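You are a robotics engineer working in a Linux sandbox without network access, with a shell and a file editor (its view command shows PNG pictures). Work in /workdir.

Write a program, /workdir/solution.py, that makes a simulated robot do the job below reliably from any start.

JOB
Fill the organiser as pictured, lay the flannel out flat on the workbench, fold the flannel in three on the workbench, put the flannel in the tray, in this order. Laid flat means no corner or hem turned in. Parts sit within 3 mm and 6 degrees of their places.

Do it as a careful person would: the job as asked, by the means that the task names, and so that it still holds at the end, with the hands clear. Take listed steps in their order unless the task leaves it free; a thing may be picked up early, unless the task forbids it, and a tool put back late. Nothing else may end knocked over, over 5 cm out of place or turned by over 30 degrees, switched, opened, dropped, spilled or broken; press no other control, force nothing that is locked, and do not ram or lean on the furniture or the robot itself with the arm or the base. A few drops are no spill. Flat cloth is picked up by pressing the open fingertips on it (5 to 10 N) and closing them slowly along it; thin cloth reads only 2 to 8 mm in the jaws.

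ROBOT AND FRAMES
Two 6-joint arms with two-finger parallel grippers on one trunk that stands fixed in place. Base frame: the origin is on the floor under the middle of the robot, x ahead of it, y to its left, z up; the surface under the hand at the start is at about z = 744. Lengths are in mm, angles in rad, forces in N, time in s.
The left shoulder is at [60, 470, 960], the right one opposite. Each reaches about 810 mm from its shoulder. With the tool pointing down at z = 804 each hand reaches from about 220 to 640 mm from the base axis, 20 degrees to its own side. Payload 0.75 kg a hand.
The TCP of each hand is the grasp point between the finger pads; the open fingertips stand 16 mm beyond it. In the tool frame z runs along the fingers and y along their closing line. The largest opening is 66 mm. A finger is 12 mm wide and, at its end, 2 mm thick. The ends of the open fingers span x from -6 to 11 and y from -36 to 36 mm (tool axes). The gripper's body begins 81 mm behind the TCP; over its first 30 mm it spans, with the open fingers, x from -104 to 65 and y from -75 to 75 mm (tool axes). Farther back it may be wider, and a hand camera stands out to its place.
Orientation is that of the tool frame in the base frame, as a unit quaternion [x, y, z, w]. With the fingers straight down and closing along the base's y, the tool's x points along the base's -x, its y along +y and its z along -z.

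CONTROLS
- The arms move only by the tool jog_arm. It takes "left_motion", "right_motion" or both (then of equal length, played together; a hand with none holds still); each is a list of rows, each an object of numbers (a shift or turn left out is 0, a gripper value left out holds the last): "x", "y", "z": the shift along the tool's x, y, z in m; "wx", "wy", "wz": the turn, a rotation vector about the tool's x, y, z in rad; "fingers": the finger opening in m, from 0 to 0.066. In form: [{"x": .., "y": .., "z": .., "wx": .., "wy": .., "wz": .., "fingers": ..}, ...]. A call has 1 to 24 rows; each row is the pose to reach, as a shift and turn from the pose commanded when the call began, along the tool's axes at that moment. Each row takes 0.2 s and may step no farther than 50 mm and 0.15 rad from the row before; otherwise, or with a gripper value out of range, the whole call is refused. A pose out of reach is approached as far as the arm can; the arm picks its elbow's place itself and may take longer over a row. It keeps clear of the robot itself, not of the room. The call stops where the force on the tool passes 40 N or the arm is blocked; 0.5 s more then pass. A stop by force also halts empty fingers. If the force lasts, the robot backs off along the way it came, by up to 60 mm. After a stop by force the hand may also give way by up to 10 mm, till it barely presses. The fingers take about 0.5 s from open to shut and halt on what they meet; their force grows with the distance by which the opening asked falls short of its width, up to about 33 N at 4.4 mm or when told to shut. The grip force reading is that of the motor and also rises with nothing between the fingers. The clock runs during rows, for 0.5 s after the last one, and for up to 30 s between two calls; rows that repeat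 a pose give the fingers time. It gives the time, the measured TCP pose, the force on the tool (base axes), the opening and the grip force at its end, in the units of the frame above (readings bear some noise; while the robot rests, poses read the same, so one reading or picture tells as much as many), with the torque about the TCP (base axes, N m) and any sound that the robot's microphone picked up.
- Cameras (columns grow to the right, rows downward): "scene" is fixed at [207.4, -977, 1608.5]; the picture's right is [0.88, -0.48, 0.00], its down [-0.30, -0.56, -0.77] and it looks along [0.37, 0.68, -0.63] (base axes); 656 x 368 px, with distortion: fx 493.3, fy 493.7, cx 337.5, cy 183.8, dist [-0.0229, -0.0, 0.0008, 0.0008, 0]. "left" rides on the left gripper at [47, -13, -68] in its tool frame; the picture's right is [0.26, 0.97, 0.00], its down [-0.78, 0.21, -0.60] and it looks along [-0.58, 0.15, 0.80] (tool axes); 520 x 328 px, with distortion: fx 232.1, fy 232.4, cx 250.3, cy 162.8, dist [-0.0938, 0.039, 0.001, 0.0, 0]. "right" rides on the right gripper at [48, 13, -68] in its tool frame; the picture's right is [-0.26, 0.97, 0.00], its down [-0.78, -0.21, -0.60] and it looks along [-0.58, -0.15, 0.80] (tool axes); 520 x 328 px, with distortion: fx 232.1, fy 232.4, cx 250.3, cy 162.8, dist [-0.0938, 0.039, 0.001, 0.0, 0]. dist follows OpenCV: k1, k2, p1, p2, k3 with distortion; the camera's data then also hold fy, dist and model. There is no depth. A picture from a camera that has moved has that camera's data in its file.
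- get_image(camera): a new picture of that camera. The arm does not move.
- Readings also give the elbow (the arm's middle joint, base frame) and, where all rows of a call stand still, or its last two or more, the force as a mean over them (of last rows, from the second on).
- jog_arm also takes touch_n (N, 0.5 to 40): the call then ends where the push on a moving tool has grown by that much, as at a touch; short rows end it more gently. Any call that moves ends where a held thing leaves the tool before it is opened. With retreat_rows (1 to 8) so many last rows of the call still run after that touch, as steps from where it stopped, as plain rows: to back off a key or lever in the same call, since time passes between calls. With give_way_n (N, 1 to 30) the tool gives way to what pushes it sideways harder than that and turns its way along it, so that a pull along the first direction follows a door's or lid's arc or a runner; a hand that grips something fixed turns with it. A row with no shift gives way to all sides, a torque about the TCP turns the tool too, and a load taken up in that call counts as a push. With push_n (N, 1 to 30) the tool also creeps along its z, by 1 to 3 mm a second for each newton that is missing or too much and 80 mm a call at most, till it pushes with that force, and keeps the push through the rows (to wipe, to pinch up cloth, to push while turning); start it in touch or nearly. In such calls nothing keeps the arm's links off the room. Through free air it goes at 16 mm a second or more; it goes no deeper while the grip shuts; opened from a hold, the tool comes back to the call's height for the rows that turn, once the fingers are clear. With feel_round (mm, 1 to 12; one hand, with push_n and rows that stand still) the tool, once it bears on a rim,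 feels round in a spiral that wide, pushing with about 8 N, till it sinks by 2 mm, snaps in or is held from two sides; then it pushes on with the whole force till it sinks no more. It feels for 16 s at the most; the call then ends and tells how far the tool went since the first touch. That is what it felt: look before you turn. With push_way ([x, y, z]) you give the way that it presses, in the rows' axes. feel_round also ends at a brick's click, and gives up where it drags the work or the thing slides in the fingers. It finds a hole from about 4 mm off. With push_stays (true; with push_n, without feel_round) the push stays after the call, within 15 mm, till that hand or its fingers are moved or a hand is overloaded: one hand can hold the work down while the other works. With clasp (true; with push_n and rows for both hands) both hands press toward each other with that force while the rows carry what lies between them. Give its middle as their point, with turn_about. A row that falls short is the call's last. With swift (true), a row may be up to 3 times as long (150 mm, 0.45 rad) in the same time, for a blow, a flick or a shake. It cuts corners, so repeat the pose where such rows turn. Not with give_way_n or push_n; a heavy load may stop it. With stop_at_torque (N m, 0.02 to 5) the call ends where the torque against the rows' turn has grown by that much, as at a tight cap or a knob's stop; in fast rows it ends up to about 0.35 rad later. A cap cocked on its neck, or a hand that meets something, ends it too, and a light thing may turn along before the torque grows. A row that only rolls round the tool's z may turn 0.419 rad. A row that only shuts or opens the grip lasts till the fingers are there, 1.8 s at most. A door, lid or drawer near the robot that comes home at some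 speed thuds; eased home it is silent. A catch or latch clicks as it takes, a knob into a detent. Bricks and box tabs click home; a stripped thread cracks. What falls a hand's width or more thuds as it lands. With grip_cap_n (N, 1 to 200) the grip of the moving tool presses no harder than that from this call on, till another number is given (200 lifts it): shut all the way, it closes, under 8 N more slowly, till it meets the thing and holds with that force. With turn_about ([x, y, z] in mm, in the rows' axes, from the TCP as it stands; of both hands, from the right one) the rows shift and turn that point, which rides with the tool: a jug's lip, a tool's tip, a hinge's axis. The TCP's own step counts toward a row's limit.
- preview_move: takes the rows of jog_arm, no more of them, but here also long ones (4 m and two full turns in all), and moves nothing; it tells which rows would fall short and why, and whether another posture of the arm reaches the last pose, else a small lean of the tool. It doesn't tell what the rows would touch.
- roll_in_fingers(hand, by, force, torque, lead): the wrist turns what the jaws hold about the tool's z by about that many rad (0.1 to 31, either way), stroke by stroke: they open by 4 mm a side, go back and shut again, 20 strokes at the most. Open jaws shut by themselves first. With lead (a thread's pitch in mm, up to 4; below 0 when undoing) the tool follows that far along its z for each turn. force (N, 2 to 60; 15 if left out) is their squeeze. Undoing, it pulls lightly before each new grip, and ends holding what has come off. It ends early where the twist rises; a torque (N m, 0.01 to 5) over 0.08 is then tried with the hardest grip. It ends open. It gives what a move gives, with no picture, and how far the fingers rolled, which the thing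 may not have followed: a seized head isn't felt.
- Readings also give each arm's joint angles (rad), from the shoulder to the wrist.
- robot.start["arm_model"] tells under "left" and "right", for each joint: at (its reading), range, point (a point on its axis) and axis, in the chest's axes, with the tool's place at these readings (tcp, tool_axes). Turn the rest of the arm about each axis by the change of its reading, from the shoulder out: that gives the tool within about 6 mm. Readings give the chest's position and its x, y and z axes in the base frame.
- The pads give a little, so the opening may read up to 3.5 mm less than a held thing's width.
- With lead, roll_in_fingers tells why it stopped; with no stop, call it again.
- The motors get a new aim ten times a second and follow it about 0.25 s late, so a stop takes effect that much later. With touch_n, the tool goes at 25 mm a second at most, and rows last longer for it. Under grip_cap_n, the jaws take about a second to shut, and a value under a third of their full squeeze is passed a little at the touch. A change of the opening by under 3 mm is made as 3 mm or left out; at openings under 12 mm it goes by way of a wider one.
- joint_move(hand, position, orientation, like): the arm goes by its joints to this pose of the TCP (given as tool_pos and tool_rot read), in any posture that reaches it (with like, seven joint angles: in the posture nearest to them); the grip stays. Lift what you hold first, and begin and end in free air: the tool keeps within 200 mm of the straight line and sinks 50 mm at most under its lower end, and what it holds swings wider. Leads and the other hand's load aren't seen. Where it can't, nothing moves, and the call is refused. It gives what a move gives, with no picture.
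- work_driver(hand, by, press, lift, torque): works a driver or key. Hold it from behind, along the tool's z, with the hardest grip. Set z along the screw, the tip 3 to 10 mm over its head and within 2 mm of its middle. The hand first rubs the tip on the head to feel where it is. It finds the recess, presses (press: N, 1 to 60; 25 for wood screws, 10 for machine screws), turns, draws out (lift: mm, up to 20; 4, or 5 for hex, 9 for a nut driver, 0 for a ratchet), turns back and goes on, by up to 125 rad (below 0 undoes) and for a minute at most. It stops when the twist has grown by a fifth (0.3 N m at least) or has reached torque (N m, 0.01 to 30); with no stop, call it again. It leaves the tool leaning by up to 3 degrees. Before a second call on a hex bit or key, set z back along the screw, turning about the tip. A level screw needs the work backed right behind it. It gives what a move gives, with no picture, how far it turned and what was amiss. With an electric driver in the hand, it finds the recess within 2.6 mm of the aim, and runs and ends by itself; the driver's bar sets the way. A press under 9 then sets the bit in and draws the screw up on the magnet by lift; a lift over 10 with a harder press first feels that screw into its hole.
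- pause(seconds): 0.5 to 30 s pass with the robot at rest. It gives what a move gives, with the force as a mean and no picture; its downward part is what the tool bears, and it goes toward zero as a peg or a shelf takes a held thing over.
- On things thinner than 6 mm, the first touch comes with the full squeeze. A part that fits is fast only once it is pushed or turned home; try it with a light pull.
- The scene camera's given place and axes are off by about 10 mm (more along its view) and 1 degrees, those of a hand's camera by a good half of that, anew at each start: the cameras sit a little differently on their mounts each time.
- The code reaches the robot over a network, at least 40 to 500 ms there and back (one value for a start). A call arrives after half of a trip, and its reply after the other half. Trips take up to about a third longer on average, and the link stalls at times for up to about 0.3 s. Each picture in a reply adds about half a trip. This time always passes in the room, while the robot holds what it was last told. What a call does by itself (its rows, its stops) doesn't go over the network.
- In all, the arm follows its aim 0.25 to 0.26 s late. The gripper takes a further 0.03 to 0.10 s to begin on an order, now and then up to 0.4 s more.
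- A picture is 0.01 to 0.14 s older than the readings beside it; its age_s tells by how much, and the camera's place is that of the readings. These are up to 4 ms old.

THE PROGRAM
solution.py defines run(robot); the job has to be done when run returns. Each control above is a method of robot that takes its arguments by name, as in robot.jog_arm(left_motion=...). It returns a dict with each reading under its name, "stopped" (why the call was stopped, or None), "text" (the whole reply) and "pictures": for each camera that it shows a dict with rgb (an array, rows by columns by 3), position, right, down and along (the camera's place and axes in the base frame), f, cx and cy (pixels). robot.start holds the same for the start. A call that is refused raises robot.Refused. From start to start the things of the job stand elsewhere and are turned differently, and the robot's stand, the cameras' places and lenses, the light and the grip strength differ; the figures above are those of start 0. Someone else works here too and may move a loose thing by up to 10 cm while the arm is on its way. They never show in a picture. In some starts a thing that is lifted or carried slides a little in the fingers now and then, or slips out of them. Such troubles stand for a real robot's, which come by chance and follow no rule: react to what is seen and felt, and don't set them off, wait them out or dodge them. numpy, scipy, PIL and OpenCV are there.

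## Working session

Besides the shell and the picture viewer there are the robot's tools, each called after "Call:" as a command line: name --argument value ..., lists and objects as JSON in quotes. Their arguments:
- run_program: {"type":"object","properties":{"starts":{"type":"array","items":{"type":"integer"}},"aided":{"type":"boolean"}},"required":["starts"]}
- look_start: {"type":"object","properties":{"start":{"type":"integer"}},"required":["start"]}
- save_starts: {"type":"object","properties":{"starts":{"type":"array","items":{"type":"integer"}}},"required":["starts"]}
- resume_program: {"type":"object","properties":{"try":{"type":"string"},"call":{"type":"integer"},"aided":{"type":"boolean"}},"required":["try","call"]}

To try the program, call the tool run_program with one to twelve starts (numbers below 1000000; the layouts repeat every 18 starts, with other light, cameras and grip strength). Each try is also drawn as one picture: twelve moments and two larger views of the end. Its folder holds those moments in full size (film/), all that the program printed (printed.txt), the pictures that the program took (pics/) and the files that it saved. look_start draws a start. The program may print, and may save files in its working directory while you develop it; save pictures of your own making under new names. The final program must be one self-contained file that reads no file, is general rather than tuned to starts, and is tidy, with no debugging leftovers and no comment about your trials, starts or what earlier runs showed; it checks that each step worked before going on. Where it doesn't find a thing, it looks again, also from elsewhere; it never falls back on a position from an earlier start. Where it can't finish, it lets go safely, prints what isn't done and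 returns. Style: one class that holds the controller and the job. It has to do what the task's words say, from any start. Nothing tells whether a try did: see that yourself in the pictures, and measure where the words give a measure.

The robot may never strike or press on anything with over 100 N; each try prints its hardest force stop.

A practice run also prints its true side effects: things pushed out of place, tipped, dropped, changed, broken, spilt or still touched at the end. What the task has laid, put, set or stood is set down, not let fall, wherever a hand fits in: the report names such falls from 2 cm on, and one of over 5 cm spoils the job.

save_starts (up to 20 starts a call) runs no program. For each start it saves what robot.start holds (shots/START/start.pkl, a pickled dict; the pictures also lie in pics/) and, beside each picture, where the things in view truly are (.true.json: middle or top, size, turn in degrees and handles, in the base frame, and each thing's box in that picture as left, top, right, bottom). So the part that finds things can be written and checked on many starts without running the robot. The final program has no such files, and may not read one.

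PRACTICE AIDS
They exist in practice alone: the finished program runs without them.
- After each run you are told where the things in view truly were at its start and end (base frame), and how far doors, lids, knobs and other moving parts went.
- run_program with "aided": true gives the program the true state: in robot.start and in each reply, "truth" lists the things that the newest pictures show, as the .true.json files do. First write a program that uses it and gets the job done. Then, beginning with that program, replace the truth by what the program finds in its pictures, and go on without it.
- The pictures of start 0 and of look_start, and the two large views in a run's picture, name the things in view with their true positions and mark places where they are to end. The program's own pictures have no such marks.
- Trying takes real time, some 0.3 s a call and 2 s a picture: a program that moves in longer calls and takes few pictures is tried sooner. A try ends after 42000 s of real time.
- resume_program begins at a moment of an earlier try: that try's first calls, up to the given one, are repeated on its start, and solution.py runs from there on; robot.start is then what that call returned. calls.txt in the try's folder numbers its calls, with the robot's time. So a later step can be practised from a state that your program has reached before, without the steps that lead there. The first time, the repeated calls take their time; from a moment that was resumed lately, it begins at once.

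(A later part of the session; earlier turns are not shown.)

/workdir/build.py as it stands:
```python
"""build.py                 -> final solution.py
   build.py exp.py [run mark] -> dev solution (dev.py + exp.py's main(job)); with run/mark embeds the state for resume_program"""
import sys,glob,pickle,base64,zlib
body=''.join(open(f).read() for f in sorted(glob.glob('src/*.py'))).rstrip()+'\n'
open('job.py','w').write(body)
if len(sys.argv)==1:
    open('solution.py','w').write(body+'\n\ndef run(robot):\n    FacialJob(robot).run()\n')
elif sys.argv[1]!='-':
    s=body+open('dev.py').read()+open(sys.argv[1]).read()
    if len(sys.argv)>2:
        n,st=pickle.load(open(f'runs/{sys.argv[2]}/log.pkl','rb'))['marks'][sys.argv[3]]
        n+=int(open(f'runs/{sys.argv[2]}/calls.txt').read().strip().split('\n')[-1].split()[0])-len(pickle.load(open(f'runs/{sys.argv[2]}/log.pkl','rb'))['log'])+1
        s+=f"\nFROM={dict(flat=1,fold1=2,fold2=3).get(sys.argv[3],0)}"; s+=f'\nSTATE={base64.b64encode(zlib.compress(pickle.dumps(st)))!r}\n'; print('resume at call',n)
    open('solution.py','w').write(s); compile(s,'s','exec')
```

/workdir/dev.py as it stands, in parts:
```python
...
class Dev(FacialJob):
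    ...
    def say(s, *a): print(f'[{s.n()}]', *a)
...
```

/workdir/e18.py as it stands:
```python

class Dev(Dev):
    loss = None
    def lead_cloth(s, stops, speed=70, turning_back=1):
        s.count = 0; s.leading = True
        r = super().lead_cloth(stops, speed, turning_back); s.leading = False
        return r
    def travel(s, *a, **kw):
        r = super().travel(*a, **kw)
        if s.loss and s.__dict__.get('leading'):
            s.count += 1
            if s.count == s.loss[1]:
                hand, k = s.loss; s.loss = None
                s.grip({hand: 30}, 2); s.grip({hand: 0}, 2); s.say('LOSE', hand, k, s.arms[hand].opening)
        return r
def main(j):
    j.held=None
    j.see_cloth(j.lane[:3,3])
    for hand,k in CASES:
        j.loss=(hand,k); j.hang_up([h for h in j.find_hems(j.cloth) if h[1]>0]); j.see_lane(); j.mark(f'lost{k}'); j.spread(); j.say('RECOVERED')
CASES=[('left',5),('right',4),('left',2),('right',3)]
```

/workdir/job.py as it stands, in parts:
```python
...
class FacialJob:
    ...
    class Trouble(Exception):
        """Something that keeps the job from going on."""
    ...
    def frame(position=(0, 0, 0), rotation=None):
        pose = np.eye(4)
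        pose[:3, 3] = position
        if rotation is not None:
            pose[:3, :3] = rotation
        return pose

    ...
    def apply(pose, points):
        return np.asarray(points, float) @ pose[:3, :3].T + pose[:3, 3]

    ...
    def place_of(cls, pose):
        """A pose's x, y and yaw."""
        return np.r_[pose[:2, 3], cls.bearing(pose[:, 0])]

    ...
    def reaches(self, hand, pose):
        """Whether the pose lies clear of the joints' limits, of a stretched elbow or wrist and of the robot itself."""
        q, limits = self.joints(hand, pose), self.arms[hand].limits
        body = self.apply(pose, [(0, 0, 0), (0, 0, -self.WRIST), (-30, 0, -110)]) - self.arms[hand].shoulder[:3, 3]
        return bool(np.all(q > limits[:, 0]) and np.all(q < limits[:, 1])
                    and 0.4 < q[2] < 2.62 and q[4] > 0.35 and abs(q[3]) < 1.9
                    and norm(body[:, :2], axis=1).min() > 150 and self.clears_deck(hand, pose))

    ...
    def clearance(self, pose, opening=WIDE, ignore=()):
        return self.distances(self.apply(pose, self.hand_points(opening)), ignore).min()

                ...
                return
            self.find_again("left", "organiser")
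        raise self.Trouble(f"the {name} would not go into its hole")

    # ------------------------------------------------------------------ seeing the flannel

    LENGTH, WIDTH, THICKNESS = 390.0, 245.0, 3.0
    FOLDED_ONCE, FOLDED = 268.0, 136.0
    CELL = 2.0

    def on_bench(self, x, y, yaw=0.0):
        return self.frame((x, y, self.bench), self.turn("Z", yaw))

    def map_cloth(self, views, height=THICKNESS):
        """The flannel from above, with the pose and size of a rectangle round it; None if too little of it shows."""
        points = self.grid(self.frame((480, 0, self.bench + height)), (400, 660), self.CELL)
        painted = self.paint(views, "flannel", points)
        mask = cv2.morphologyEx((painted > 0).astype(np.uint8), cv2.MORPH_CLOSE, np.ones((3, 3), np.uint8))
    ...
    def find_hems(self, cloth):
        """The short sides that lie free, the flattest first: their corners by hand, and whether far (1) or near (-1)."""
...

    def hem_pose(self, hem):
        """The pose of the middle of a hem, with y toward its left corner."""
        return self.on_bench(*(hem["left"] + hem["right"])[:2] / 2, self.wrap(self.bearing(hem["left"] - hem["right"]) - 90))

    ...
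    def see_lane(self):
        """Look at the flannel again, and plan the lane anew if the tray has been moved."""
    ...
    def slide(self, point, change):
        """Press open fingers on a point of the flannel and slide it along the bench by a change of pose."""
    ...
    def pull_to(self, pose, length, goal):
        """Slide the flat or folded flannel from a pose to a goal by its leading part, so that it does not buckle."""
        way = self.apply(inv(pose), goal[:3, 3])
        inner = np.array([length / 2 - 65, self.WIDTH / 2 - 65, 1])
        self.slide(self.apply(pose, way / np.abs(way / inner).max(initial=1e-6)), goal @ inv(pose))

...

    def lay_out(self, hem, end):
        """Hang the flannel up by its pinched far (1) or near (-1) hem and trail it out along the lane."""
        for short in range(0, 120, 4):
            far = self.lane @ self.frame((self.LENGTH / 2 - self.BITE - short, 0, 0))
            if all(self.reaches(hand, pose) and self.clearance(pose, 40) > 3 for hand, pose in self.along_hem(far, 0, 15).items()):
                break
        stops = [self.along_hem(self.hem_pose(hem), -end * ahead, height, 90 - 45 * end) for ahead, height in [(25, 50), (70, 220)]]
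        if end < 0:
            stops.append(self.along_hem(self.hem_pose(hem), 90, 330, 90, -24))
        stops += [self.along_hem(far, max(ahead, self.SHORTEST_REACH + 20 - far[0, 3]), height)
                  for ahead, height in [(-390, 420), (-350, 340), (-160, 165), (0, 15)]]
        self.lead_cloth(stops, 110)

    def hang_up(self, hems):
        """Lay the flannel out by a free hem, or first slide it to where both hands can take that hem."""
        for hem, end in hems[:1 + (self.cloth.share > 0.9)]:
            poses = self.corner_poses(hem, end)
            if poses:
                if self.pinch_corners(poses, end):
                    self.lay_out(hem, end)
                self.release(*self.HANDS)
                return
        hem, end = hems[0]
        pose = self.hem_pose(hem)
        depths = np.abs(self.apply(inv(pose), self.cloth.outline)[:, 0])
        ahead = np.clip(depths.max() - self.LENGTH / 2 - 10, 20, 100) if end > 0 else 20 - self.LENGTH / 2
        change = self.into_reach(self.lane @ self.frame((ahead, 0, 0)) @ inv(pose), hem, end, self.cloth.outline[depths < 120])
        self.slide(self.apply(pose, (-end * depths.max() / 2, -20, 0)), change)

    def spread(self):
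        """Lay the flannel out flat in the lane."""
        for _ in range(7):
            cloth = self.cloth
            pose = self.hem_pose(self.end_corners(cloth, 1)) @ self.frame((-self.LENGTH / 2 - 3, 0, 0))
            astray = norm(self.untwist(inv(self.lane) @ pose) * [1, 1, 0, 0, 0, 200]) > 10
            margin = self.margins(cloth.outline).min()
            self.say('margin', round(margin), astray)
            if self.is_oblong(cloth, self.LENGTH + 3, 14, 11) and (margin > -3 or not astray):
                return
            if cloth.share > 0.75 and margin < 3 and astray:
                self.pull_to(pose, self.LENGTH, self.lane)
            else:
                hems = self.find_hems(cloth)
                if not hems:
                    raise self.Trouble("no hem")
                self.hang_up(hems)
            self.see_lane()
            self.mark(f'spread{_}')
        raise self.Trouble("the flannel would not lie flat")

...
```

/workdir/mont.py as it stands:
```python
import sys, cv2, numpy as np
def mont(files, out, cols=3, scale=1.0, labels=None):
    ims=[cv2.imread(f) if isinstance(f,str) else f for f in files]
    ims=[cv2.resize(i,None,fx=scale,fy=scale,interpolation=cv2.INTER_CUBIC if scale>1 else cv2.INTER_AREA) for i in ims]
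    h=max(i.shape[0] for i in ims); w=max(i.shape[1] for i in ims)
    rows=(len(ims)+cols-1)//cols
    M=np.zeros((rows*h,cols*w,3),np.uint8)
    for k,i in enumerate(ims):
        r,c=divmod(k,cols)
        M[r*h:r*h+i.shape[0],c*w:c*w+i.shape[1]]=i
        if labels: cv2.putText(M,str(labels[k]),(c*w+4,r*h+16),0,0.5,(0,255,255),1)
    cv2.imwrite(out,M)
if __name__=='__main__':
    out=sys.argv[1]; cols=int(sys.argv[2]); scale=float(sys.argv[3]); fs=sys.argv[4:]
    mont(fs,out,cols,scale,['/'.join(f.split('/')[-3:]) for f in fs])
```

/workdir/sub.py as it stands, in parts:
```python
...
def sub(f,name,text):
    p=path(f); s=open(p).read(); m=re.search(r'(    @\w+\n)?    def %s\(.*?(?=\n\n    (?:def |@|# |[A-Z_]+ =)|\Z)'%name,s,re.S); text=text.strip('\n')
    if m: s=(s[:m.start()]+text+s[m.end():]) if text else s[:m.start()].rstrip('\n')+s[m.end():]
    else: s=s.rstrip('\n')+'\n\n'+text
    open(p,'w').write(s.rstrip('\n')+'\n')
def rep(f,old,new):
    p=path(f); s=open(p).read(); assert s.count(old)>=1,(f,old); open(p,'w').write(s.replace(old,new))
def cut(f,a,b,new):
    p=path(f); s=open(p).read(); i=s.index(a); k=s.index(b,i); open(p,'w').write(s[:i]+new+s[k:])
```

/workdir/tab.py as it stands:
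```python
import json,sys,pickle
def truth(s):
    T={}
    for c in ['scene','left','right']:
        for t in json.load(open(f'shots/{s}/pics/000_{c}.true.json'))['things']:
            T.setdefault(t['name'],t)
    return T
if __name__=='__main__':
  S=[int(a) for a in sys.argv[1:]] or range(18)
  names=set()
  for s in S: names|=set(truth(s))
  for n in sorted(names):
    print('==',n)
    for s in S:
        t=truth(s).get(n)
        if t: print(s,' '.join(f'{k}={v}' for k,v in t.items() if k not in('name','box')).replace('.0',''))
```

```bash
cd /workdir && grep -v "drift\|pressed" runs/045_start99/out.txt | cut -c1-220; cat cv.py cw.py; sed -n 1,200p src/30*
```

```text
[7] cloth 3 0.99 [457.  -12.    2.1] [398. 248.] [[-203, -122, 3], [-193, 124, 9], [194, 117, 5], [184, -118, 11]] 1.0 13
[7] hems [1.6, -2.1]
[14] pinched 4.1 4.8
[21] LOSE left 5 0.0
[33] cloth 3 0.81 [459.  -22.8   1.4] [390. 248.] [[-198, -122, 3], [-194, 122, 8], [128, -14, 3], [191, -89, 10]] 0.82 42
[33] MARK lost5
[33] margin 21 True
[33] oblong [-122.    0.  -43.    3.] 36
[33] hems [-2.1]
[41] pinched 4.4 3.4
[62] cloth 4 1.0 [448.5  12.3  -2.1] [401. 247.] [[185, -118, 5], [194, 116, 9], [-195, 124, 5], [-197, -119, 3]] 1.0 15
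[62] MARK spread0
[62] margin 3 True
[62] oblong [-1.  1. -9.  1.] 7
[62] RECOVERED
[62] hems [2.0, -2.3]
[69] pinched 3.4 3.4
[75] LOSE right 4 0.0
[88] cloth 3 0.74 [431.6  74.6 -14. ] [419. 220.] [[56, 42, 3], [210, 88, 3], [-145, 97, 6], [-209, -80, -25]] 0.74 41
[88] MARK lost4
[88] margin -29 True
[88] oblong [  6. -92. -75. -61.] 13
[88] hems []
Traceback (most recent call last):
  File "solution.py", line 2093, in run
    try: main(job)
         ~~~~^^^^^
  File "solution.py", line 2136, in main
    j.loss=(hand,k); j.hang_up([h for h in j.find_hems(j.cloth) if h[1]>0]); j.see_lane(); j.mark(f'lost{k}'); j.spread(); j.say('RECOVERED')
                                                                                                               ~~~~~~~~^^
  File "solution.py", line 1841, in spread
    raise self.Trouble("no hem")
<run_path>.FacialJob.Trouble: no hem

"""cv.py run k... : crops round the flannel of the pictures of the k-th see_cloth"""
from off import *
import glob
ims=[];lab=[]
for a in sys.argv[1:]:
    r,ks=a.split(':'); run=sorted(glob.glob('runs/'+r+'*'))[-1][5:]; d=load(run); L=d['log']
    for k in ks.split(','):
        for n in d['keep'][int(k)][2][:int(__import__('os').environ.get('N',3))]:
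            im=list(L[n]['pictures'].values())[0]['rgb']; t=FacialJob.tint(im.astype(np.float32)); m=cv2.morphologyEx(((t[...,1]>28)&(t[...,0]>8)).astype(np.uint8),cv2.MORPH_OPEN,np.ones((7,7)))
            cs=cv2.findContours(m,0,1)[0]; x,y,w,h=cv2.boundingRect(max(cs,key=cv2.contourArea)) if cs else (0,0,520,328); s=int(max(w,h)*1.35)
            ims.append(cv2.resize(cv2.getRectSubPix(np.ascontiguousarray(im[...,::-1]),(s,s),(x+w/2,y+h/2)),(380,380),interpolation=cv2.INTER_CUBIC)); lab.append(f'{run[9:]}:{n}')
mont(ims,'tmp/a.png',min(len(ims),4 if len(ims)<5 else 6),1 if len(ims)<5 else .68,lab)
"""cw.py run first last cams cols: crops round the flannel"""
from off import *
import glob
a=sys.argv; ims=[];lab=[]; run=sorted(glob.glob('runs/'+a[1]+'*'))[-1][5:]; L=load(run)['log']
for n,r in enumerate(L):
    for c,p in r.get('pictures',{}).items():
        if int(a[2])<=n<=int(a[3]) and c[0] in a[4]:
            im=p['rgb']; t=FacialJob.tint(im.astype(np.float32)); m=cv2.morphologyEx(((t[...,1]>28)&(t[...,0]>8)).astype(np.uint8),cv2.MORPH_OPEN,np.ones((5,5)))
            cs=cv2.findContours(m,0,1)[0]; x,y,w,h=cv2.boundingRect(max(cs,key=cv2.contourArea)) if cs else (0,0,520,328); s=int(max(w,h,70)*1.4)
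            ims.append(cv2.resize(cv2.getRectSubPix(np.ascontiguousarray(im[...,::-1]),(s,s),(x+w/2,y+h/2)),(260,260),interpolation=cv2.INTER_CUBIC)); lab.append(f'{n}{c[0]}')
mont(ims[:18],'tmp/a.png',6,1,lab)
    # ------------------------------------------------------------------ pictures

    BENCH_TINT = np.array([6.0, -14.0])
    BENCH_LEVEL = 180.0
    BORDER = 14

    @staticmethod
    def tint(rgb):
        """Red and blue against green, in per cent on a log scale."""
        logs = np.log(np.maximum(rgb, 0) + 6)
        return 100 * (logs[..., ::2] - logs[..., 1:2])

    def look(self, hand):
        return self.develop(hand, self.robot.get_image(camera=hand)["pictures"][hand])

    def develop(self, hand, picture):
        """Straighten a hand's picture and balance its colours on the bench top."""
        arm = self.arms[hand]
        raw = np.asarray(picture["rgb"], np.float32)
        lens = np.array([[picture["f"], 0, picture["cx"]], [0, picture.get("fy", picture["f"]), picture["cy"]],
                         [0, 0, 1]])
        matrix = lens + [[0, 0, self.BORDER], [0, 0, self.BORDER], [0, 0, 0]]
        size = (raw.shape[1] + 2 * self.BORDER, raw.shape[0] + 2 * self.BORDER)
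        maps = cv2.initUndistortRectifyMap(lens, np.array(picture.get("dist", [0] * 5), float), None, matrix,
                                           size, cv2.CV_32FC1)
        rgb = cv2.remap(raw, *maps, cv2.INTER_CUBIC, borderMode=cv2.BORDER_REPLICATE).clip(0, 255)
        framed = cv2.remap(np.ones(raw.shape[:2], np.float32), *maps, cv2.INTER_LINEAR) > 0.99
        rgb = cv2.GaussianBlur(rgb * self.balance(arm, raw), (0, 0), 0.6)
        tint = self.tint(cv2.GaussianBlur(rgb, (0, 0), 0.6))
        view = SimpleNamespace(hand=hand, q=arm.q, opening=arm.opening, matrix=matrix, rgb=rgb, grey=rgb.mean(2),
                               red=tint[..., 0].copy(), blue=tint[..., 1].copy(), framed=framed, hues={})
        self.locate_view(view)
        return view

    def balance(self, arm, raw):
        """Gains that give the bench top, the commonest bright surface, its standard colour."""
        patches = cv2.resize(raw, None, fx=0.125, fy=0.125, interpolation=cv2.INTER_AREA).reshape(-1, 3)
        tints, green = self.tint(patches), patches[:, 1]
        bright = green > 0.75 * np.percentile(green, 95)
        if len(arm.tints) < 4000:
            plausible = (np.abs(tints - self.BENCH_TINT).max(1) < 14) & (patches.max(1) < 246)
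            arm.tints = np.r_[arm.tints, tints[bright & plausible], [self.BENCH_TINT]]
            close = norm(arm.tints[::8, None] - arm.tints, axis=-1) < 1.5
            arm.cast = np.median(arm.tints[close[close.sum(1).argmax()]], axis=0) - self.BENCH_TINT
        bench = bright & (norm(tints - arm.cast - self.BENCH_TINT, axis=1) < 4)
        if bench.sum() > 60:
            arm.level = np.median(green[bench])
        return (np.exp(-np.insert(arm.cast, 1, 0) / 100) * self.BENCH_LEVEL / arm.level).astype(np.float32)

    def locate_view(self, view):
        """Work out where a picture was taken from, and which of its pixels the fingers leave clear."""
        view.camera = self.tool(view.hand, view.q) @ self.mount(view.hand)
        hidden = (~view.framed).astype(np.uint8)
        blade = [(-2, 0, 17), (8, 0, 17), (8, 2.5, 17), (-27, 7, -54), (22, 7, -54), (22, 33, -54), (-27, 33, -54)]
        root = [(17, 20, -24), (18, 32, -28), (21, 43, -42), (23, 45, -56), (-40, 45, -80), (-40, -6, -80),
                (-20, 40, -30), (0, -6, -75)]
        for side, corners in itertools.product((-1, 1), (blade, root)):
            points = (np.array(corners) + [0, view.opening / 2, 0]) * [1, side, 1]
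            pixels = self.project(view, points, self.mount(view.hand))
            cv2.fillConvexPoly(hidden, cv2.convexHull(np.round(pixels).astype(np.int32)), 1)
        view.clear = 1 - cv2.dilate(hidden, np.ones((5, 5), np.uint8)).astype(np.float32)

    def project(self, view, points, camera=None):
        camera = view.camera if camera is None else camera
        seen = (points - camera[:3, 3]) @ camera[:3, :3]
        return seen[..., :2] / np.maximum(seen[..., 2:], 2) * np.diag(view.matrix)[:2] + view.matrix[:2, 2]

    def rays(self, view, pixels):
        pixels = np.asarray(pixels, float)
        flat = np.concatenate([pixels, np.ones(pixels.shape[:-1] + (1,))], -1)
        return self.unit(flat @ (view.camera[:3, :3] @ inv(view.matrix)).T)

    @staticmethod
    def sample(image, pixels):
        """Image values at pixels of any array shape; zero outside of the image."""
        flat = np.clip(pixels, -1e4, 1e4).reshape(-1, 2).astype(np.float32)
        padded = np.resize(flat, (len(flat) // 1024 + 1, 1024, 2))
        values = cv2.remap(image, padded, None, cv2.INTER_LINEAR)
        return values.reshape((-1,) + image.shape[2:])[:len(flat)].reshape(pixels.shape[:-1] + image.shape[2:])

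    @classmethod
    def grid(cls, pose, half, step):
        """A raster of points in a pose's x-y plane, indexed by x and then y."""
        x, y = (np.arange(-int(h / step), int(h / step) + 1) * step for h in np.broadcast_to(half, 2))
        return cls.apply(pose, np.stack(np.meshgrid(x, y, [0.0], indexing="ij"), -1)[:, :, 0])

    def across(self, view, camera, points, along, outward):
        """The pixels of points on edges and the directions in which one crosses these edges outward."""
        pixels = self.project(view, points, camera)
        normals = self.unit((self.project(view, points + 0.1 * along, camera) - pixels)[:, ::-1] * [-1, 1])
        out = self.project(view, points + 0.1 * outward, camera) - pixels
        return pixels, normals * np.sign((normals * out).sum(1))[:, None]

    @staticmethod
    def peaks(strength, offsets):
        """For each row, the offset of its greatest value, and that value (0 if it lies at an end)."""
        best = strength.argmax(1)
        inner, rows = best.clip(1, len(offsets) - 2), np.arange(len(best))
        before, peak, after = (strength[rows, inner + k] for k in (-1, 0, 1))
        share = 0.5 * (before - after) / np.minimum(before - 2 * peak + after, -1e-6)
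        return offsets[inner] + share.clip(-1, 1) * (offsets[1] - offsets[0]), np.where(best == inner, peak, 0)

    def fit_edges(self, view, image, clear, camera, edges, reaches, spread=(20, 20, 20, 0.08, 0.08, 0.08)):
        """Refine a camera pose so that model edges lie where the image rises outward.

        Gives the pose, its information, and the count and the share of clear edge points that fit.
        """
        change, spread = np.zeros(6), np.maximum(spread, 1e-5)

        def moved(x):
            return self.frame(camera[:3, 3]) @ self.twist(x) @ self.frame(rotation=camera[:3, :3])

        def misfit(x):
            gaps = self.project(view, edges[0][use], moved(x)) - targets[use]
            return (gaps * normals[use]).sum(1) / (0.2 * reach)

        for reach in reaches:
            pixels, normals = self.across(view, moved(change), *edges)
            offsets = np.arange(-reach - 1, reach + 1.1, 0.5)
            lines = pixels[:, None] + normals[:, None] * offsets[:, None]
            values, usable = self.sample(image, lines), self.sample(clear, lines) > 0.99
            found, rise = self.peaks((values[:, 2:] - values[:, :-2]) * (usable[:, 2:] & usable[:, :-2]),
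                                     offsets[1:-1])
            in_view = usable[:, np.abs(offsets) <= 2].all(1)
            use = in_view & (rise > 3)
            targets = pixels + normals * found[:, None]
            change, information = self.solve(misfit, change, 1.2, spread)
        count = int((np.abs(misfit(change)) < 1.6).sum())
        return moved(change), information, count, count / max(in_view.sum(), 1)

    def vantage(self, hand, target, distance, yaw, pitch):
        """A free tool pose whose camera sees the target above the gap between the fingers, or None."""
        eye, sight = self.mount(hand)[:3, 3], self.mount(hand)[:3, :3] @ self.unit(np.array([0, -0.2, 1]))
        sideways = self.unit(np.cross(target - self.arms[hand].shoulder[:3, 3], [0, 0, 1]))
        points = self.hand_points(self.WIDE)
        options = itertools.product(range(0, 400, 12), np.arange(-40, 33 + pitch / 2, 4))
        for farther, lean in sorted(options, key=lambda option: option[0] / 2 + abs(option[1])):
            rotation = Rotation.from_rotvec(sideways * np.radians(lean)).as_matrix() @ self.downward(yaw, pitch)
            pose = self.frame(target - rotation @ (eye + sight * (distance + farther)), rotation)
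            placed = self.apply(pose, points)
            if (placed[:, 2].min() > self.bench + self.HEADROOM and self.reaches(hand, pose)
                    and self.distances(placed).min() > 25):
                return pose
        return None

    def paint(self, views, colour, points):
        """From -1 to 1, how much the pictures show a colour at points; 0 where none shows them."""
        total, count = 0.0, 0.01
        for view in views:
            pixels = self.project(view, points)
            total += self.sample(self.hue(view, colour) * view.clear, pixels)
            count += self.sample(view.clear, pixels)
        return total / count
```

View /workdir/runs/045_start99/film.png

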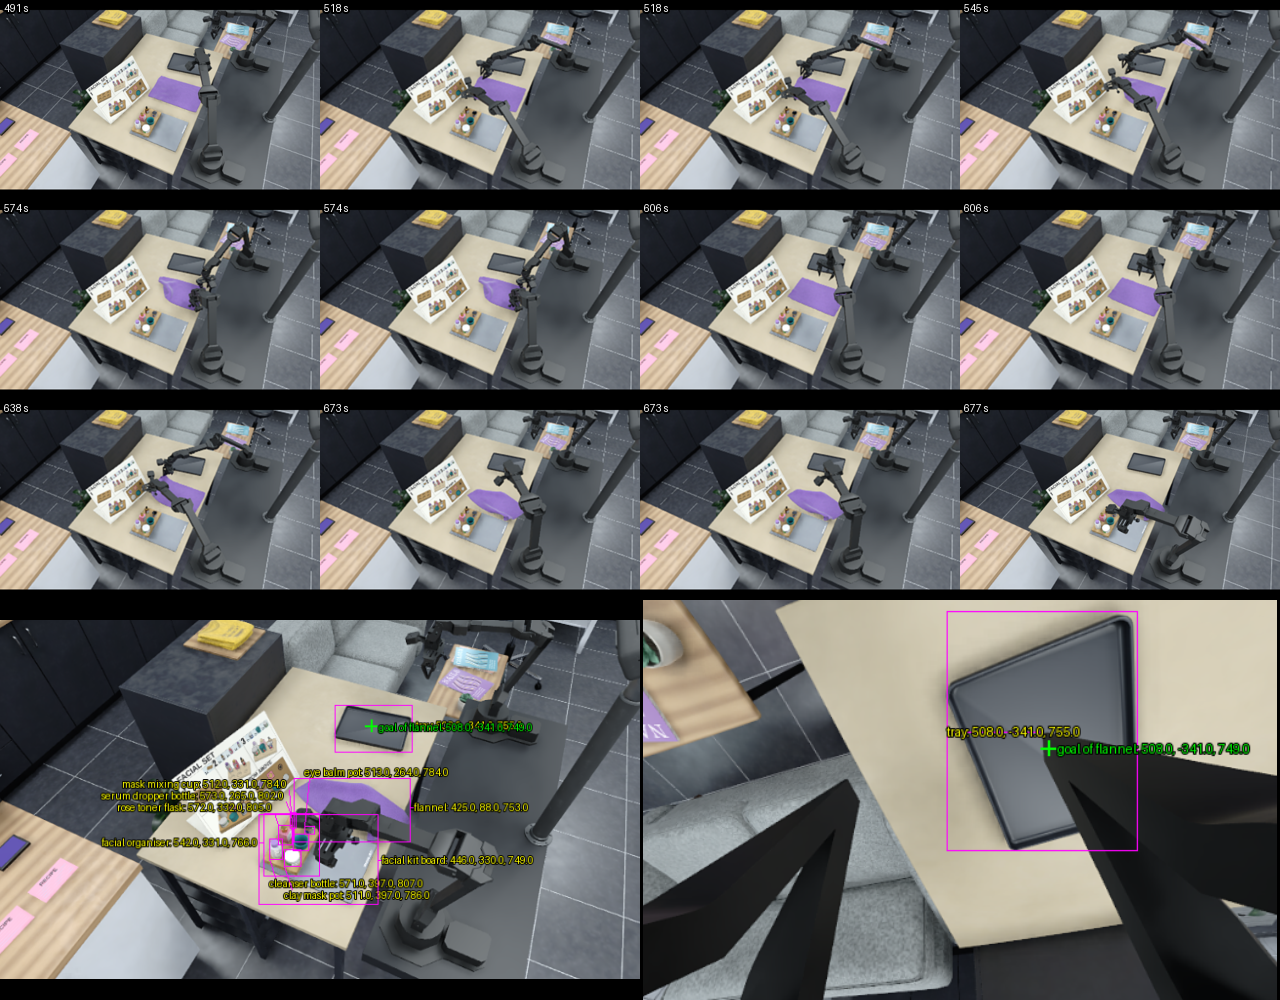

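```bash
cd /workdir && python3 cv.py 045:3 && cat off.py
```

```text
import pickle,sys,time,numpy as np,cv2
from types import SimpleNamespace as NS
from numpy.linalg import inv,norm
from job import FacialJob
from tab import truth
from mont import mont
np.set_printoptions(precision=1,suppress=True,linewidth=200)
def load(run):
    d=pickle.load(open(f'runs/{run}/log.pkl','rb')); return d if isinstance(d,dict) else dict(log=d)
def newjob(log): return FacialJob(NS(start=log[0]))
def replay(j,log):
    for n,r in enumerate(log):
        if 'time_s' in r: j.read(r)
        for h in j.HANDS:
            if h in r.get('pictures',{}):
                v=j.develop(h,r['pictures'][h]); v.n=n; v.truth={t['name']:t for t in r.get('truth',[])}; yield v
def show(v,pts=(),s=2,cols=((0,255,0),(0,0,255),(255,0,0),(0,255,255),(255,0,255),(255,255,0)),shade=False):
    im=v.rgb[...,::-1].clip(0,255)
    if shade: im=im+(1-v.clear[...,None])*[0,0,60]
    im=cv2.resize(im.clip(0,255).astype(np.uint8),None,fx=s,fy=s,interpolation=cv2.INTER_CUBIC)
    for k,P in enumerate(pts):
        for u,w in np.reshape(P,(-1,2)):
            x,y=int(round((u+.5)*s-.5)),int(round((w+.5)*s-.5))
            if 0<=x<im.shape[1] and 0<=y<im.shape[0]: im[y:y+1+(s>3),x:x+1+(s>3)]=cols[k%len(cols)]
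    return im
def runs(): return ['005_start0','005_start7','005_start15']+[f'006_start{s}' for s in (1,2,3,5,6,8,9)]
def jobat(d,mark):
    j=FacialJob.__new__(FacialJob); import copy; j.__dict__.update(copy.deepcopy(d['marks'][mark][1])); return j
def viewat(j,log,n):
    m=n
    while 'time_s' not in log[m]: m-=1
    j.read(log[m]); h=[c for c in log[n]['pictures'] if c!='scene'][0]; v=j.develop(h,log[n]['pictures'][h]); v.n=n; v.truth={t['name']:t for t in log[n].get('truth',[])}; return v
TN = {'cleanser': 'cleanser bottle', 'toner': 'rose toner flask', 'serum': 'serum dropper bottle', 'clay pot': 'clay mask pot', 'cup': 'mask mixing cup', 'eye balm': 'eye balm pot'}
def crop(j,v,name,pose,half=45,s=3,reach=2):
    pts=[j.hull(v,name,pose,c,j.sunk(name))[1] for c in j.SHAPES[name]]; rows,_=j.trace(v,name,pose,reach)
    im=show(v,[j.project(v,j.apply(pose,rows[:,:3])),rows[:,3:5]],s); c=j.project(v,j.apply(pose,[0,0,j.size(name)[0]/2]))
    return cv2.getRectSubPix(im,(2*half*s,2*half*s),tuple(np.round(c*s)+.5))
```

View /workdir/tmp/a.png

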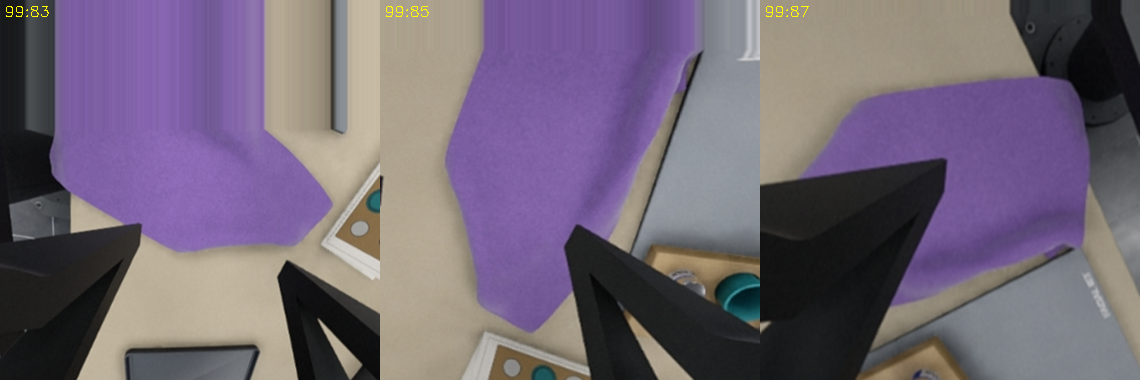

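```bash
cd /workdir && cat sub.py && python3 - <<'EOF'
from sub import *
rep('70_seecloth','''    def hem_pose(self, hem):''','''    def makeshift_hems(self, cloth):
        """For a flannel with no free hem, the two outermost points of each end that is wide enough; the wider first."""
        hems = []
        for end in (1, -1):
            x, y, _ = self.apply(inv(cloth.pose), cloth.outline).T
            hem = {hand: cloth.outline[np.argmax(end * x + side * y)] for hand, side in self.SIDE.items()}
            hems.append((norm(hem["left"] - hem["right"]), hem, end))
        self.say('makeshift', hems)
        return [(hem, end) for width, hem, end in sorted(hems, key=lambda item: -item[0]) if width > self.NARROWEST]

    def hem_pose(self, hem):''')
rep('70_seecloth','''    CELL = 2.0
''','''    # The shortest hem that has room for both hands.
    NARROWEST = 140.0
    CELL = 2.0
''')
rep('80_cloth','''                hems = self.find_hems(cloth)
                if not hems:
                    raise self.Trouble("no hem")''','''                hems = self.find_hems(cloth) or self.makeshift_hems(cloth)
                if not hems:
                    raise self.Trouble("the flannel shows no two corners to take it by")''')
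sub('80_cloth','lay_out','''    def lay_out(self, hem, end):
        """Hang the flannel up by its pinched far (1) or near (-1) hem and trail it out along the lane."""
        span = np.interp(norm(hem["left"] - hem["right"]), (self.NARROWEST, 218), (self.NARROWEST - 40, self.SPAN))
        start, stop = self.hem_pose(hem), functools.partial(self.along_hem, span=span)
        for short in range(0, 120, 4):
            far = self.lane @ self.frame((self.LENGTH / 2 - self.BITE - short, 0, 0))
            if all(self.reaches(hand, pose) and self.clearance(pose, 40) > 3 for hand, pose in stop(far, 0, 15).items()):
                break
        stops = [stop(start, -end * ahead, height, 90 - 45 * end) for ahead, height in [(25, 50), (70, 220)]]
        if end < 0:
            stops.append(stop(start, 90, 330, 90, -24))
        stops += [stop(far, max(ahead, self.SHORTEST_REACH + 20 - far[0, 3]), height)
                  for ahead, height in [(-390, 420), (-350, 340), (-160, 165), (0, 15)]]
        self.lead_cloth(stops, 110)
''')
rep('80_cloth','''        self.slide(self.apply(pose, (-end * depths.max() / 2, -20, 0)), change)''','''        inner = self.cloth.points[self.cloth.depths > self.cloth.depths.max() / 3]
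        self.slide(inner[norm(inner - self.apply(pose, (-end * depths.max() / 2, -20, 0)), axis=1).argmin()], change)''')
EOF
sed -i 's/^    for hand,k in CASES:/    j.spread(); j.say("RECOVERED")\n    for hand,k in CASES:/; s/^CASES=.*/CASES=[("left",2),("right",3)]/' e18.py; python3 build.py e18.py 045_start99 lost4
```

```text
"""sub(file, name, text): replace a method (or append it); rep(file, old, new)"""
import re,glob
def path(f): return glob.glob(f'src/{f}*.py')[0]
def sub(f,name,text):
    p=path(f); s=open(p).read(); m=re.search(r'(    @\w+\n)?    def %s\(.*?(?=\n\n    (?:def |@|# |[A-Z_]+ =)|\Z)'%name,s,re.S); text=text.strip('\n')
    if m: s=(s[:m.start()]+text+s[m.end():]) if text else s[:m.start()].rstrip('\n')+s[m.end():]
    else: s=s.rstrip('\n')+'\n\n'+text
    open(p,'w').write(s.rstrip('\n')+'\n')
def rep(f,old,new):
    p=path(f); s=open(p).read(); assert s.count(old)>=1,(f,old); open(p,'w').write(s.replace(old,new))
def cut(f,a,b,new):
    p=path(f); s=open(p).read(); i=s.index(a); k=s.index(b,i); open(p,'w').write(s[:i]+new+s[k:])
resume at call 368
```

```bash
cd /workdir && python3 - <<'EOF'
from sub import *
cut('80_cloth','            if cloth.share > 0.75 and margin < 3','            self.see_lane()','''            hems = self.find_hems(cloth)
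            if cloth.share > 0.75 and margin < 3 and astray and any(end > 0 for _, end in hems):
                self.pull_to(pose, self.LENGTH, self.lane)
            else:
                self.hang_up(hems or self.makeshift_hems(cloth))
''')
rep('80_cloth','''        for hem, end in hems[:1 + (self.cloth.share > 0.9)]:''','''        if not hems:
            raise self.Trouble("the flannel shows no two corners to take it by")
        for hem, end in hems[:1 + (self.cloth.share > 0.9)]:''')
EOF
python3 build.py e18.py 045_start99 lost4
```

```text
resume at call 368
```

Call:
resume_program --try "045_start99" --call 368 --aided true

```text
start 99: the program ran to its end; ended at 1007 s after 157 calls; force stops 0; side effects: none; picture: runs/046_start99/film.png
truly, at the start (base frame, mm): cleanser bottle middle [412.0, 254.0, 797.0], turned -89.0 degrees; rose toner flask middle [415.0, 424.0, 795.0], turned -153.0 degrees; serum dropper bottle middle [411.0, 329.0, 792.0], turned -89.0 degrees; clay mask pot middle [331.0, 328.0, 776.0], turned -89.0 degrees; mask mixing cup middle [339.0, 200.0, 773.0], turned 72.0 degrees; eye balm pot middle [337.0, 425.0, 774.0], turned 5.0 degrees; flannel middle [489.0, 34.0, 762.0], its own corners [[509.0, -58.0, 748.0], [503.0, 13.0, 748.0], [531.0, 217.0, 756.0], [633.0, -3.0, 749.0]], 41% lying open; workbench top [641.0, -12.0, 745.0], turned -89.0 degrees; facial kit board middle [446.0, 330.0, 749.0], turned -89.0 degrees; facial organiser middle [541.0, 331.0, 766.0], turned -89.0 degrees; tray middle [508.0, -341.0, 755.0], turned -82.0 degrees
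truly, at the end (base frame, mm): cleanser bottle middle [571.0, 397.0, 807.0], turned -88.0 degrees; rose toner flask middle [572.0, 332.0, 805.0], turned 91.0 degrees; serum dropper bottle middle [573.0, 265.0, 802.0], turned -91.0 degrees; clay mask pot middle [511.0, 397.0, 786.0], turned -88.0 degrees; mask mixing cup middle [512.0, 331.0, 784.0], turned -50.0 degrees; eye balm pot middle [513.0, 264.0, 784.0], turned -89.0 degrees; flannel middle [421.0, 92.0, 754.0], its own corners [[545.0, 98.0, 748.0], [649.0, 104.0, 750.0], [379.0, 159.0, 748.0], [228.0, 52.0, 708.0]], 61% lying open; workbench top [641.0, -12.0, 745.0], turned -89.0 degrees; cloth tray top [508.0, -341.0, 749.0], turned -82.0 degrees; facial kit board middle [446.0, 330.0, 749.0], turned -89.0 degrees; tray middle [508.0, -341.0, 755.0], turned -82.0 degrees; facial organiser middle [542.0, 331.0, 766.0], turned -89.0 degrees
```

```bash
cd /workdir && grep -v "drift\|pressed\|oblong\|margin" runs/046_start99/out.txt | sed 's/np.float64//g; s/array//g' | cut -c1-260; N=1 python3 cv.py 046:0,1,2,3,4,5,6
```

```text
[9] cloth 4 0.74 [431.2  74.7 -14. ] [420. 220.] [[57, 42, 3], [210, 88, 3], [-144, 97, 6], [-209, -80, -25]] 0.74 41
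[9] hems []
[9] makeshift [((94.82615672903758), {'left': ([654. , 110. , 746.2]), 'right': ([610. ,  26. , 746.2])}, 1), ((164.5600194457937), {'left': ([276. , 194. , 746.2]), 'right': ([218. ,  40. , 746.2])}, -1)]
[9] slide right [422.   30.  746.2] [ 51.4 -51.7   0. ] 21
[15] lag [10.  -8.9]
[28] cloth 4 0.85 [458.6  37.5  -6.1] [386. 247.] [[44, 43, 3], [191, 116, 3], [-188, 124, 7], [-191, -120, 3]] 0.84 27
[28] MARK spread0
[28] hems [-2.3]
[36] pinched 2.7 3.7
[54] cloth 3 1.0 [447.5  -8.2   1.6] [399. 249.] [[-200, -121, 3], [-194, 126, 8], [193, 118, 5], [188, -113, 14]] 1.0 16
[54] MARK spread1
[54] RECOVERED
[54] hems [1.6, -2.2]
[61] pinched 3.1 4.4
[65] LOSE left 2 0.0
[86] cloth 6 0.76 [413.9 -73.8  25.7] [404. 248.] [[-195, -119, 3], [-176, 114, -44], [66, -67, 3], [193, -115, 11]] 0.77 31
[86] MARK lost2
[86] hems [-5.9]
[86] slide right [ 440.  -106.   746.2] [35.3 84.6  0. ] -23
[92] lag [-4.4  4.9]
[102] cloth 3 0.7 [443.5 -34.3  18.3] [357. 257.] [[-138, -127, 3], [-178, 111, 12], [71, -45, 3], [169, -125, 11]] 0.71 40
[102] MARK spread0
[102] hems [-2.0]
[110] pinched 5.1 5.8
[131] cloth 4 1.0 [453.4  10.2  -1.4] [399. 250.] [[191, -121, 11], [190, 113, 10], [-201, 123, 3], [-194, -124, 3]] 1.0 15
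[131] MARK spread1
[131] RECOVERED
[131] hems [1.8, -2.3]
[138] pinched 4.8 3.1
[143] LOSE right 3 0.0
[157] cloth 3 0.59 [440.  86.   0.] [416. 180.] [[103, 11, 3], [207, 16, 5], [-62, 72, 3], [-214, -35, -37]] 0.61 43
[157] MARK lost3
[157] hems []
[157] makeshift [((61.05735008989499), {'left': ([646. , 104. , 746.2]), 'right': ([614. ,  52. , 746.2])}, 1), ((121.06196760337245), {'left': ([250. , 146. , 746.2]), 'right': ([234. ,  26. , 746.2])}, -1)]
Traceback (most recent call last):
  File "solution.py", line 2108, in run
    try: main(job)
         ~~~~^^^^^
  File "solution.py", line 2152, in main
    j.loss=(hand,k); j.hang_up([h for h in j.find_hems(j.cloth) if h[1]>0]); j.see_lane(); j.mark(f'lost{k}'); j.spread(); j.say('RECOVERED')
                                                                                                               ~~~~~~~~^^
  File "solution.py", line 1857, in spread
    self.hang_up(hems or self.makeshift_hems(cloth))
    ~~~~~~~~~~~~^^^^^^^^^^^^^^^^^^^^^^^^^^^^^^^^^^^^
  File "solution.py", line 1827, in hang_up
    raise self.Trouble("the flannel shows no two corners to take it by")
<run_path>.FacialJob.Trouble: the flannel shows no two corners to take it by
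```

View /workdir/tmp/a.png

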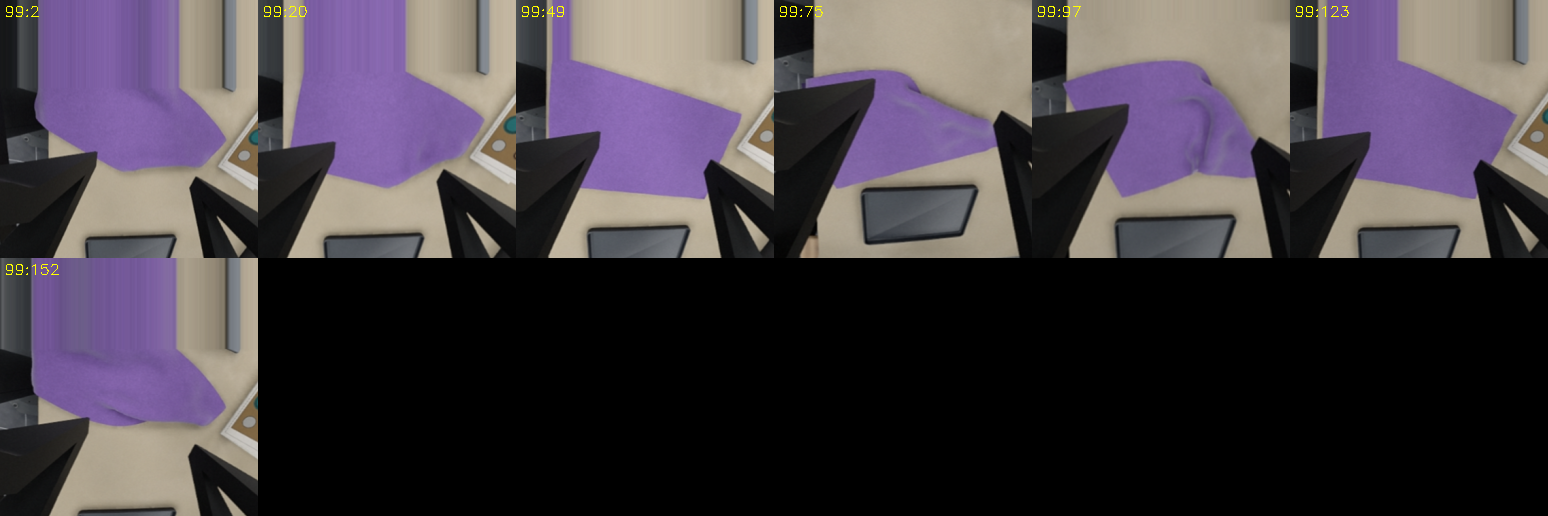

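```bash
cd /workdir && python3 - <<'EOF'
from sub import *
cut('80_cloth','            hems = self.find_hems(cloth)\n','            self.see_lane()','''            hems = self.find_hems(cloth)
            if cloth.share > 0.75 and margin < 3 and astray and any(end > 0 for _, end in hems):
                self.pull_to(pose, self.LENGTH, self.lane)
            elif hems := hems or self.makeshift_hems(cloth):
                self.hang_up(hems)
            else:
                self.unroll()
''')
rep('80_cloth','''        if not hems:
            raise self.Trouble("the flannel shows no two corners to take it by")
''','')
rep('80_cloth','''    def spread(self):''','''    def unroll(self):
        """Slide the flannel across the lane, which draws out what is tucked under."""
        side = 1 if self.place_of(inv(self.lane) @ self.cloth.pose)[1] < 0 else -1
        self.pull_to(self.cloth.pose, self.LENGTH, self.lane @ self.frame((20, 40 * side, 0)))

    def spread(self):''')
rep('80_cloth','for _ in range(7):','for _ in range(9):')
EOF
sed -i 's/^CASES=.*/CASES=[("left",3)]/' e18.py; python3 build.py e18.py 046_start99 lost3
```

```text
resume at call 525
```

Call:
resume_program --try "046_start99" --call 525 --aided true

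```text
start 99: the program ran to its end; ended at 1637 s after 296 calls; force stops 0; side effects: none; picture: runs/047_start99/film.png
truly, at the start (base frame, mm): cleanser bottle middle [412.0, 254.0, 797.0], turned -89.0 degrees; rose toner flask middle [415.0, 424.0, 795.0], turned -153.0 degrees; serum dropper bottle middle [411.0, 329.0, 792.0], turned -89.0 degrees; clay mask pot middle [331.0, 328.0, 776.0], turned -89.0 degrees; mask mixing cup middle [339.0, 200.0, 773.0], turned 72.0 degrees; eye balm pot middle [337.0, 425.0, 774.0], turned 5.0 degrees; flannel middle [489.0, 34.0, 762.0], its own corners [[509.0, -58.0, 748.0], [503.0, 13.0, 748.0], [531.0, 217.0, 756.0], [633.0, -3.0, 749.0]], 41% lying open; workbench top [641.0, -12.0, 745.0], turned -89.0 degrees; facial kit board middle [446.0, 330.0, 749.0], turned -89.0 degrees; facial organiser middle [541.0, 331.0, 766.0], turned -89.0 degrees; tray middle [508.0, -341.0, 755.0], turned -82.0 degrees
truly, at the end (base frame, mm): cleanser bottle middle [571.0, 397.0, 807.0], turned -88.0 degrees; rose toner flask middle [572.0, 332.0, 805.0], turned 91.0 degrees; serum dropper bottle middle [573.0, 265.0, 802.0], turned -91.0 degrees; clay mask pot middle [511.0, 397.0, 786.0], turned -88.0 degrees; mask mixing cup middle [512.0, 331.0, 784.0], turned -50.0 degrees; eye balm pot middle [513.0, 264.0, 784.0], turned -89.0 degrees; flannel middle [464.0, 19.0, 748.0], its own corners [[284.0, 164.0, 748.0], [253.0, -83.0, 748.0], [646.0, -116.0, 755.0], [668.0, 118.0, 761.0]], 100% lying open; workbench top [641.0, -12.0, 745.0], turned -89.0 degrees; cloth tray top [508.0, -341.0, 749.0], turned -82.0 degrees; facial kit board middle [446.0, 330.0, 749.0], turned -89.0 degrees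; tray middle [508.0, -341.0, 755.0], turned -82.0 degrees; facial organiser middle [542.0, 331.0, 766.0], turned -89.0 degrees
```

```bash
cd /workdir && grep -v "drift\|pressed\|oblong\|margin\|MARK\|lag" runs/047_start99/out.txt | sed 's/np.float64//g; s/array//g; s/  */ /g' | cut -c1-170; N=1 python3 cv.py 047:0,1,2,3,4,5,6,7,8,9,10,11
```

```text
[7] cloth 3 0.59 [440. 86. 0.] [416. 180.] [[103, 11, 3], [207, 16, 5], [-62, 72, 3], [-214, -35, -37]] 0.61 43
[7] hems []
[7] makeshift [((60.4648658313239), {'left': ([648. , 102. , 746.2]), 'right': ([614. , 52. , 746.2])}, 1), ((121.3424904969401), {'left': ([252. , 148. , 746.2]), 'right
[7] slide right [455.3 28.5 743.2] [ 34. -128. 0.] 0
[23] cloth 3 0.68 [446.4 -6. -25.3] [368. 240.] [[96, 53, 3], [175, 121, 4], [-139, 122, 3], [-181, -117, 0]] 0.68 32
[23] hems [-3.4]
[23] slide right [422. -48. 746.2] [19.6 26.3 0. ] 36
[39] cloth 3 0.7 [465.9 -8.8 -19.7] [381. 243.] [[93, 59, 3], [188, 104, 5], [-186, 122, 3], [-168, -123, 3]] 0.7 33
[39] hems [-10.1, -2.8]
[47] pinched 4.8 4.1
[65] cloth 3 1.01 [455.9 -5.1 0.4] [403. 245.] [[-198, -119, 3], [-200, 125, 6], [190, 116, 13], [183, -111, 23]] 1.0 25
[65] RECOVERED
[65] hems [1.9, -2.2]
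[72] pinched 4.1 3.1
[77] LOSE left 3 0.0
[91] cloth 3 0.53 [ 440.4 -119.3 -15.4] [387. 199.] [[-196, 49, 9], [-126, -60, 3], [-34, 101, 5], [174, 93, 32]] 0.52 44
[91] hems [9.0]
[91] makeshift [((4.47213595499958), {'left': ([ 646. , -100. , 746.2]), 'right': ([ 644. , -104. , 746.2])}, 1), ((144.06942770761603), {'left': ([268. , -24. , 746.2]),
[99] pinched 2.7 4.8
 [call 100] STOPPED stopped in row 8 (left hand): the arm was blocked (hand on the other arm); the commanded pose is now the measured one
 [call 103] STOPPED stopped in row 5 (left hand): the arm was blocked (hand on the other arm); the commanded pose is now the measured one
 [call 106] STOPPED stopped in row 4 (left hand): the arm was blocked (hand on the other arm); the commanded pose is now the measured one
[127] cloth 4 0.59 [481.9 -47.8 10.4] [412. 163.] [[199, 66, 11], [115, 45, 13], [-209, -15, 3], [-171, 79, 11]] 0.58 61
[127] hems []
[127] makeshift [((120.26637102698326), {'left': ([672. , 50. , 746.2]), 'right': ([680. , -70. , 746.2])}, 1), ((156.05127362504928), {'left': ([304. , -4. , 746.2]), 'r
[135] pinched 5.4 4.4
[153] cloth 3 0.73 [490. -4. 0.] [404. 212.] [[-206, 106, 4], [-127, -104, 7], [168, -19, 3], [157, 54, 33]] 0.71 38
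[153] hems []
[153] makeshift [((123.62847568420473), {'left': ([672. , 56. , 746.2]), 'right': ([692. , -66. , 746.2])}, 1), ((158.3161394173064), {'left': ([288. , 98. , 746.2]), 'ri
[161] pinched 3.4 4.8
[179] cloth 3 0.63 [463.6 -41.5 13. ] [415. 170.] [[208, 65, 3], [73, -26, 32], [-210, -22, 3], [-183, 84, 5]] 0.64 34
[179] hems []
[179] makeshift [((126.25371281669304), {'left': ([650. , 66. , 746.2]), 'right': ([658. , -60. , 746.2])}, 1), ((154.63505424062166), {'left': ([270. , -4. , 746.2]), 'r
[187] pinched 4.4 0.0
[199] cloth 3 0.63 [467.9 -48.5 8.7] [394. 176.] [[195, 87, 3], [73, -8, 28], [-193, -11, 3], [-188, 70, 10]] 0.63 39
[199] hems []
[199] makeshift [((122.40914998479485), {'left': ([648. , 64. , 746.2]), 'right': ([658. , -58. , 746.2])}, 1), ((134.9518432626987), {'left': ([274. , -12. , 746.2]), 'r
[199] slide left [472.1 10.3 743.2] [15. 85.2 0. ] -9
[215] cloth 3 0.64 [473.5 28.7 5.7] [401. 180.] [[200, 56, 3], [72, -21, 28], [-204, -31, 3], [-184, 75, 10]] 0.65 33
[215] hems []
[215] makeshift [((128.39003076563228), {'left': ([666. , 104. , 746.2]), 'right': ([656. , -24. , 746.2])}, 1), ((156.05127362504928), {'left': ([286. , 82. , 746.2]), '
[223] pinched 4.4 4.8
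[241] cloth 3 0.86 [473.4 -17.1 1.6] [378. 252.] [[-180, 127, 6], [-106, -61, 3], [195, -67, 4], [182, 104, 5]] 0.86 39
[241] hems []
[241] makeshift [((184.09780009549272), {'left': ([652. , 92. , 746.2]), 'right': ([658. , -92. , 746.2])}, 1), ((254.69982332149348), {'left': ([292. , 100. , 746.2]), '
[249] pinched 2.7 3.4
[267] cloth 3 0.97 [497.2 -36. 16.1] [402. 247.] [[186, 117, 3], [110, -53, 12], [-199, -119, 3], [-180, 108, 3]] 0.96 24
[267] hems []
[267] makeshift [((240.40798655618744), {'left': ([646. , 124. , 746.2]), 'right': ([ 660. , -116. , 746.2])}, 1), ((241.66091947189145), {'left': ([292. , 30. , 746.2]),
[275] pinched 4.4 4.4
[296] cloth 4 1.02 [466.3 16.2 -6.1] [402. 249.] [[-198, 127, 3], [-203, -122, 3], [191, -114, 10], [188, 121, 16]] 1.0 18
[296] RECOVERED
```

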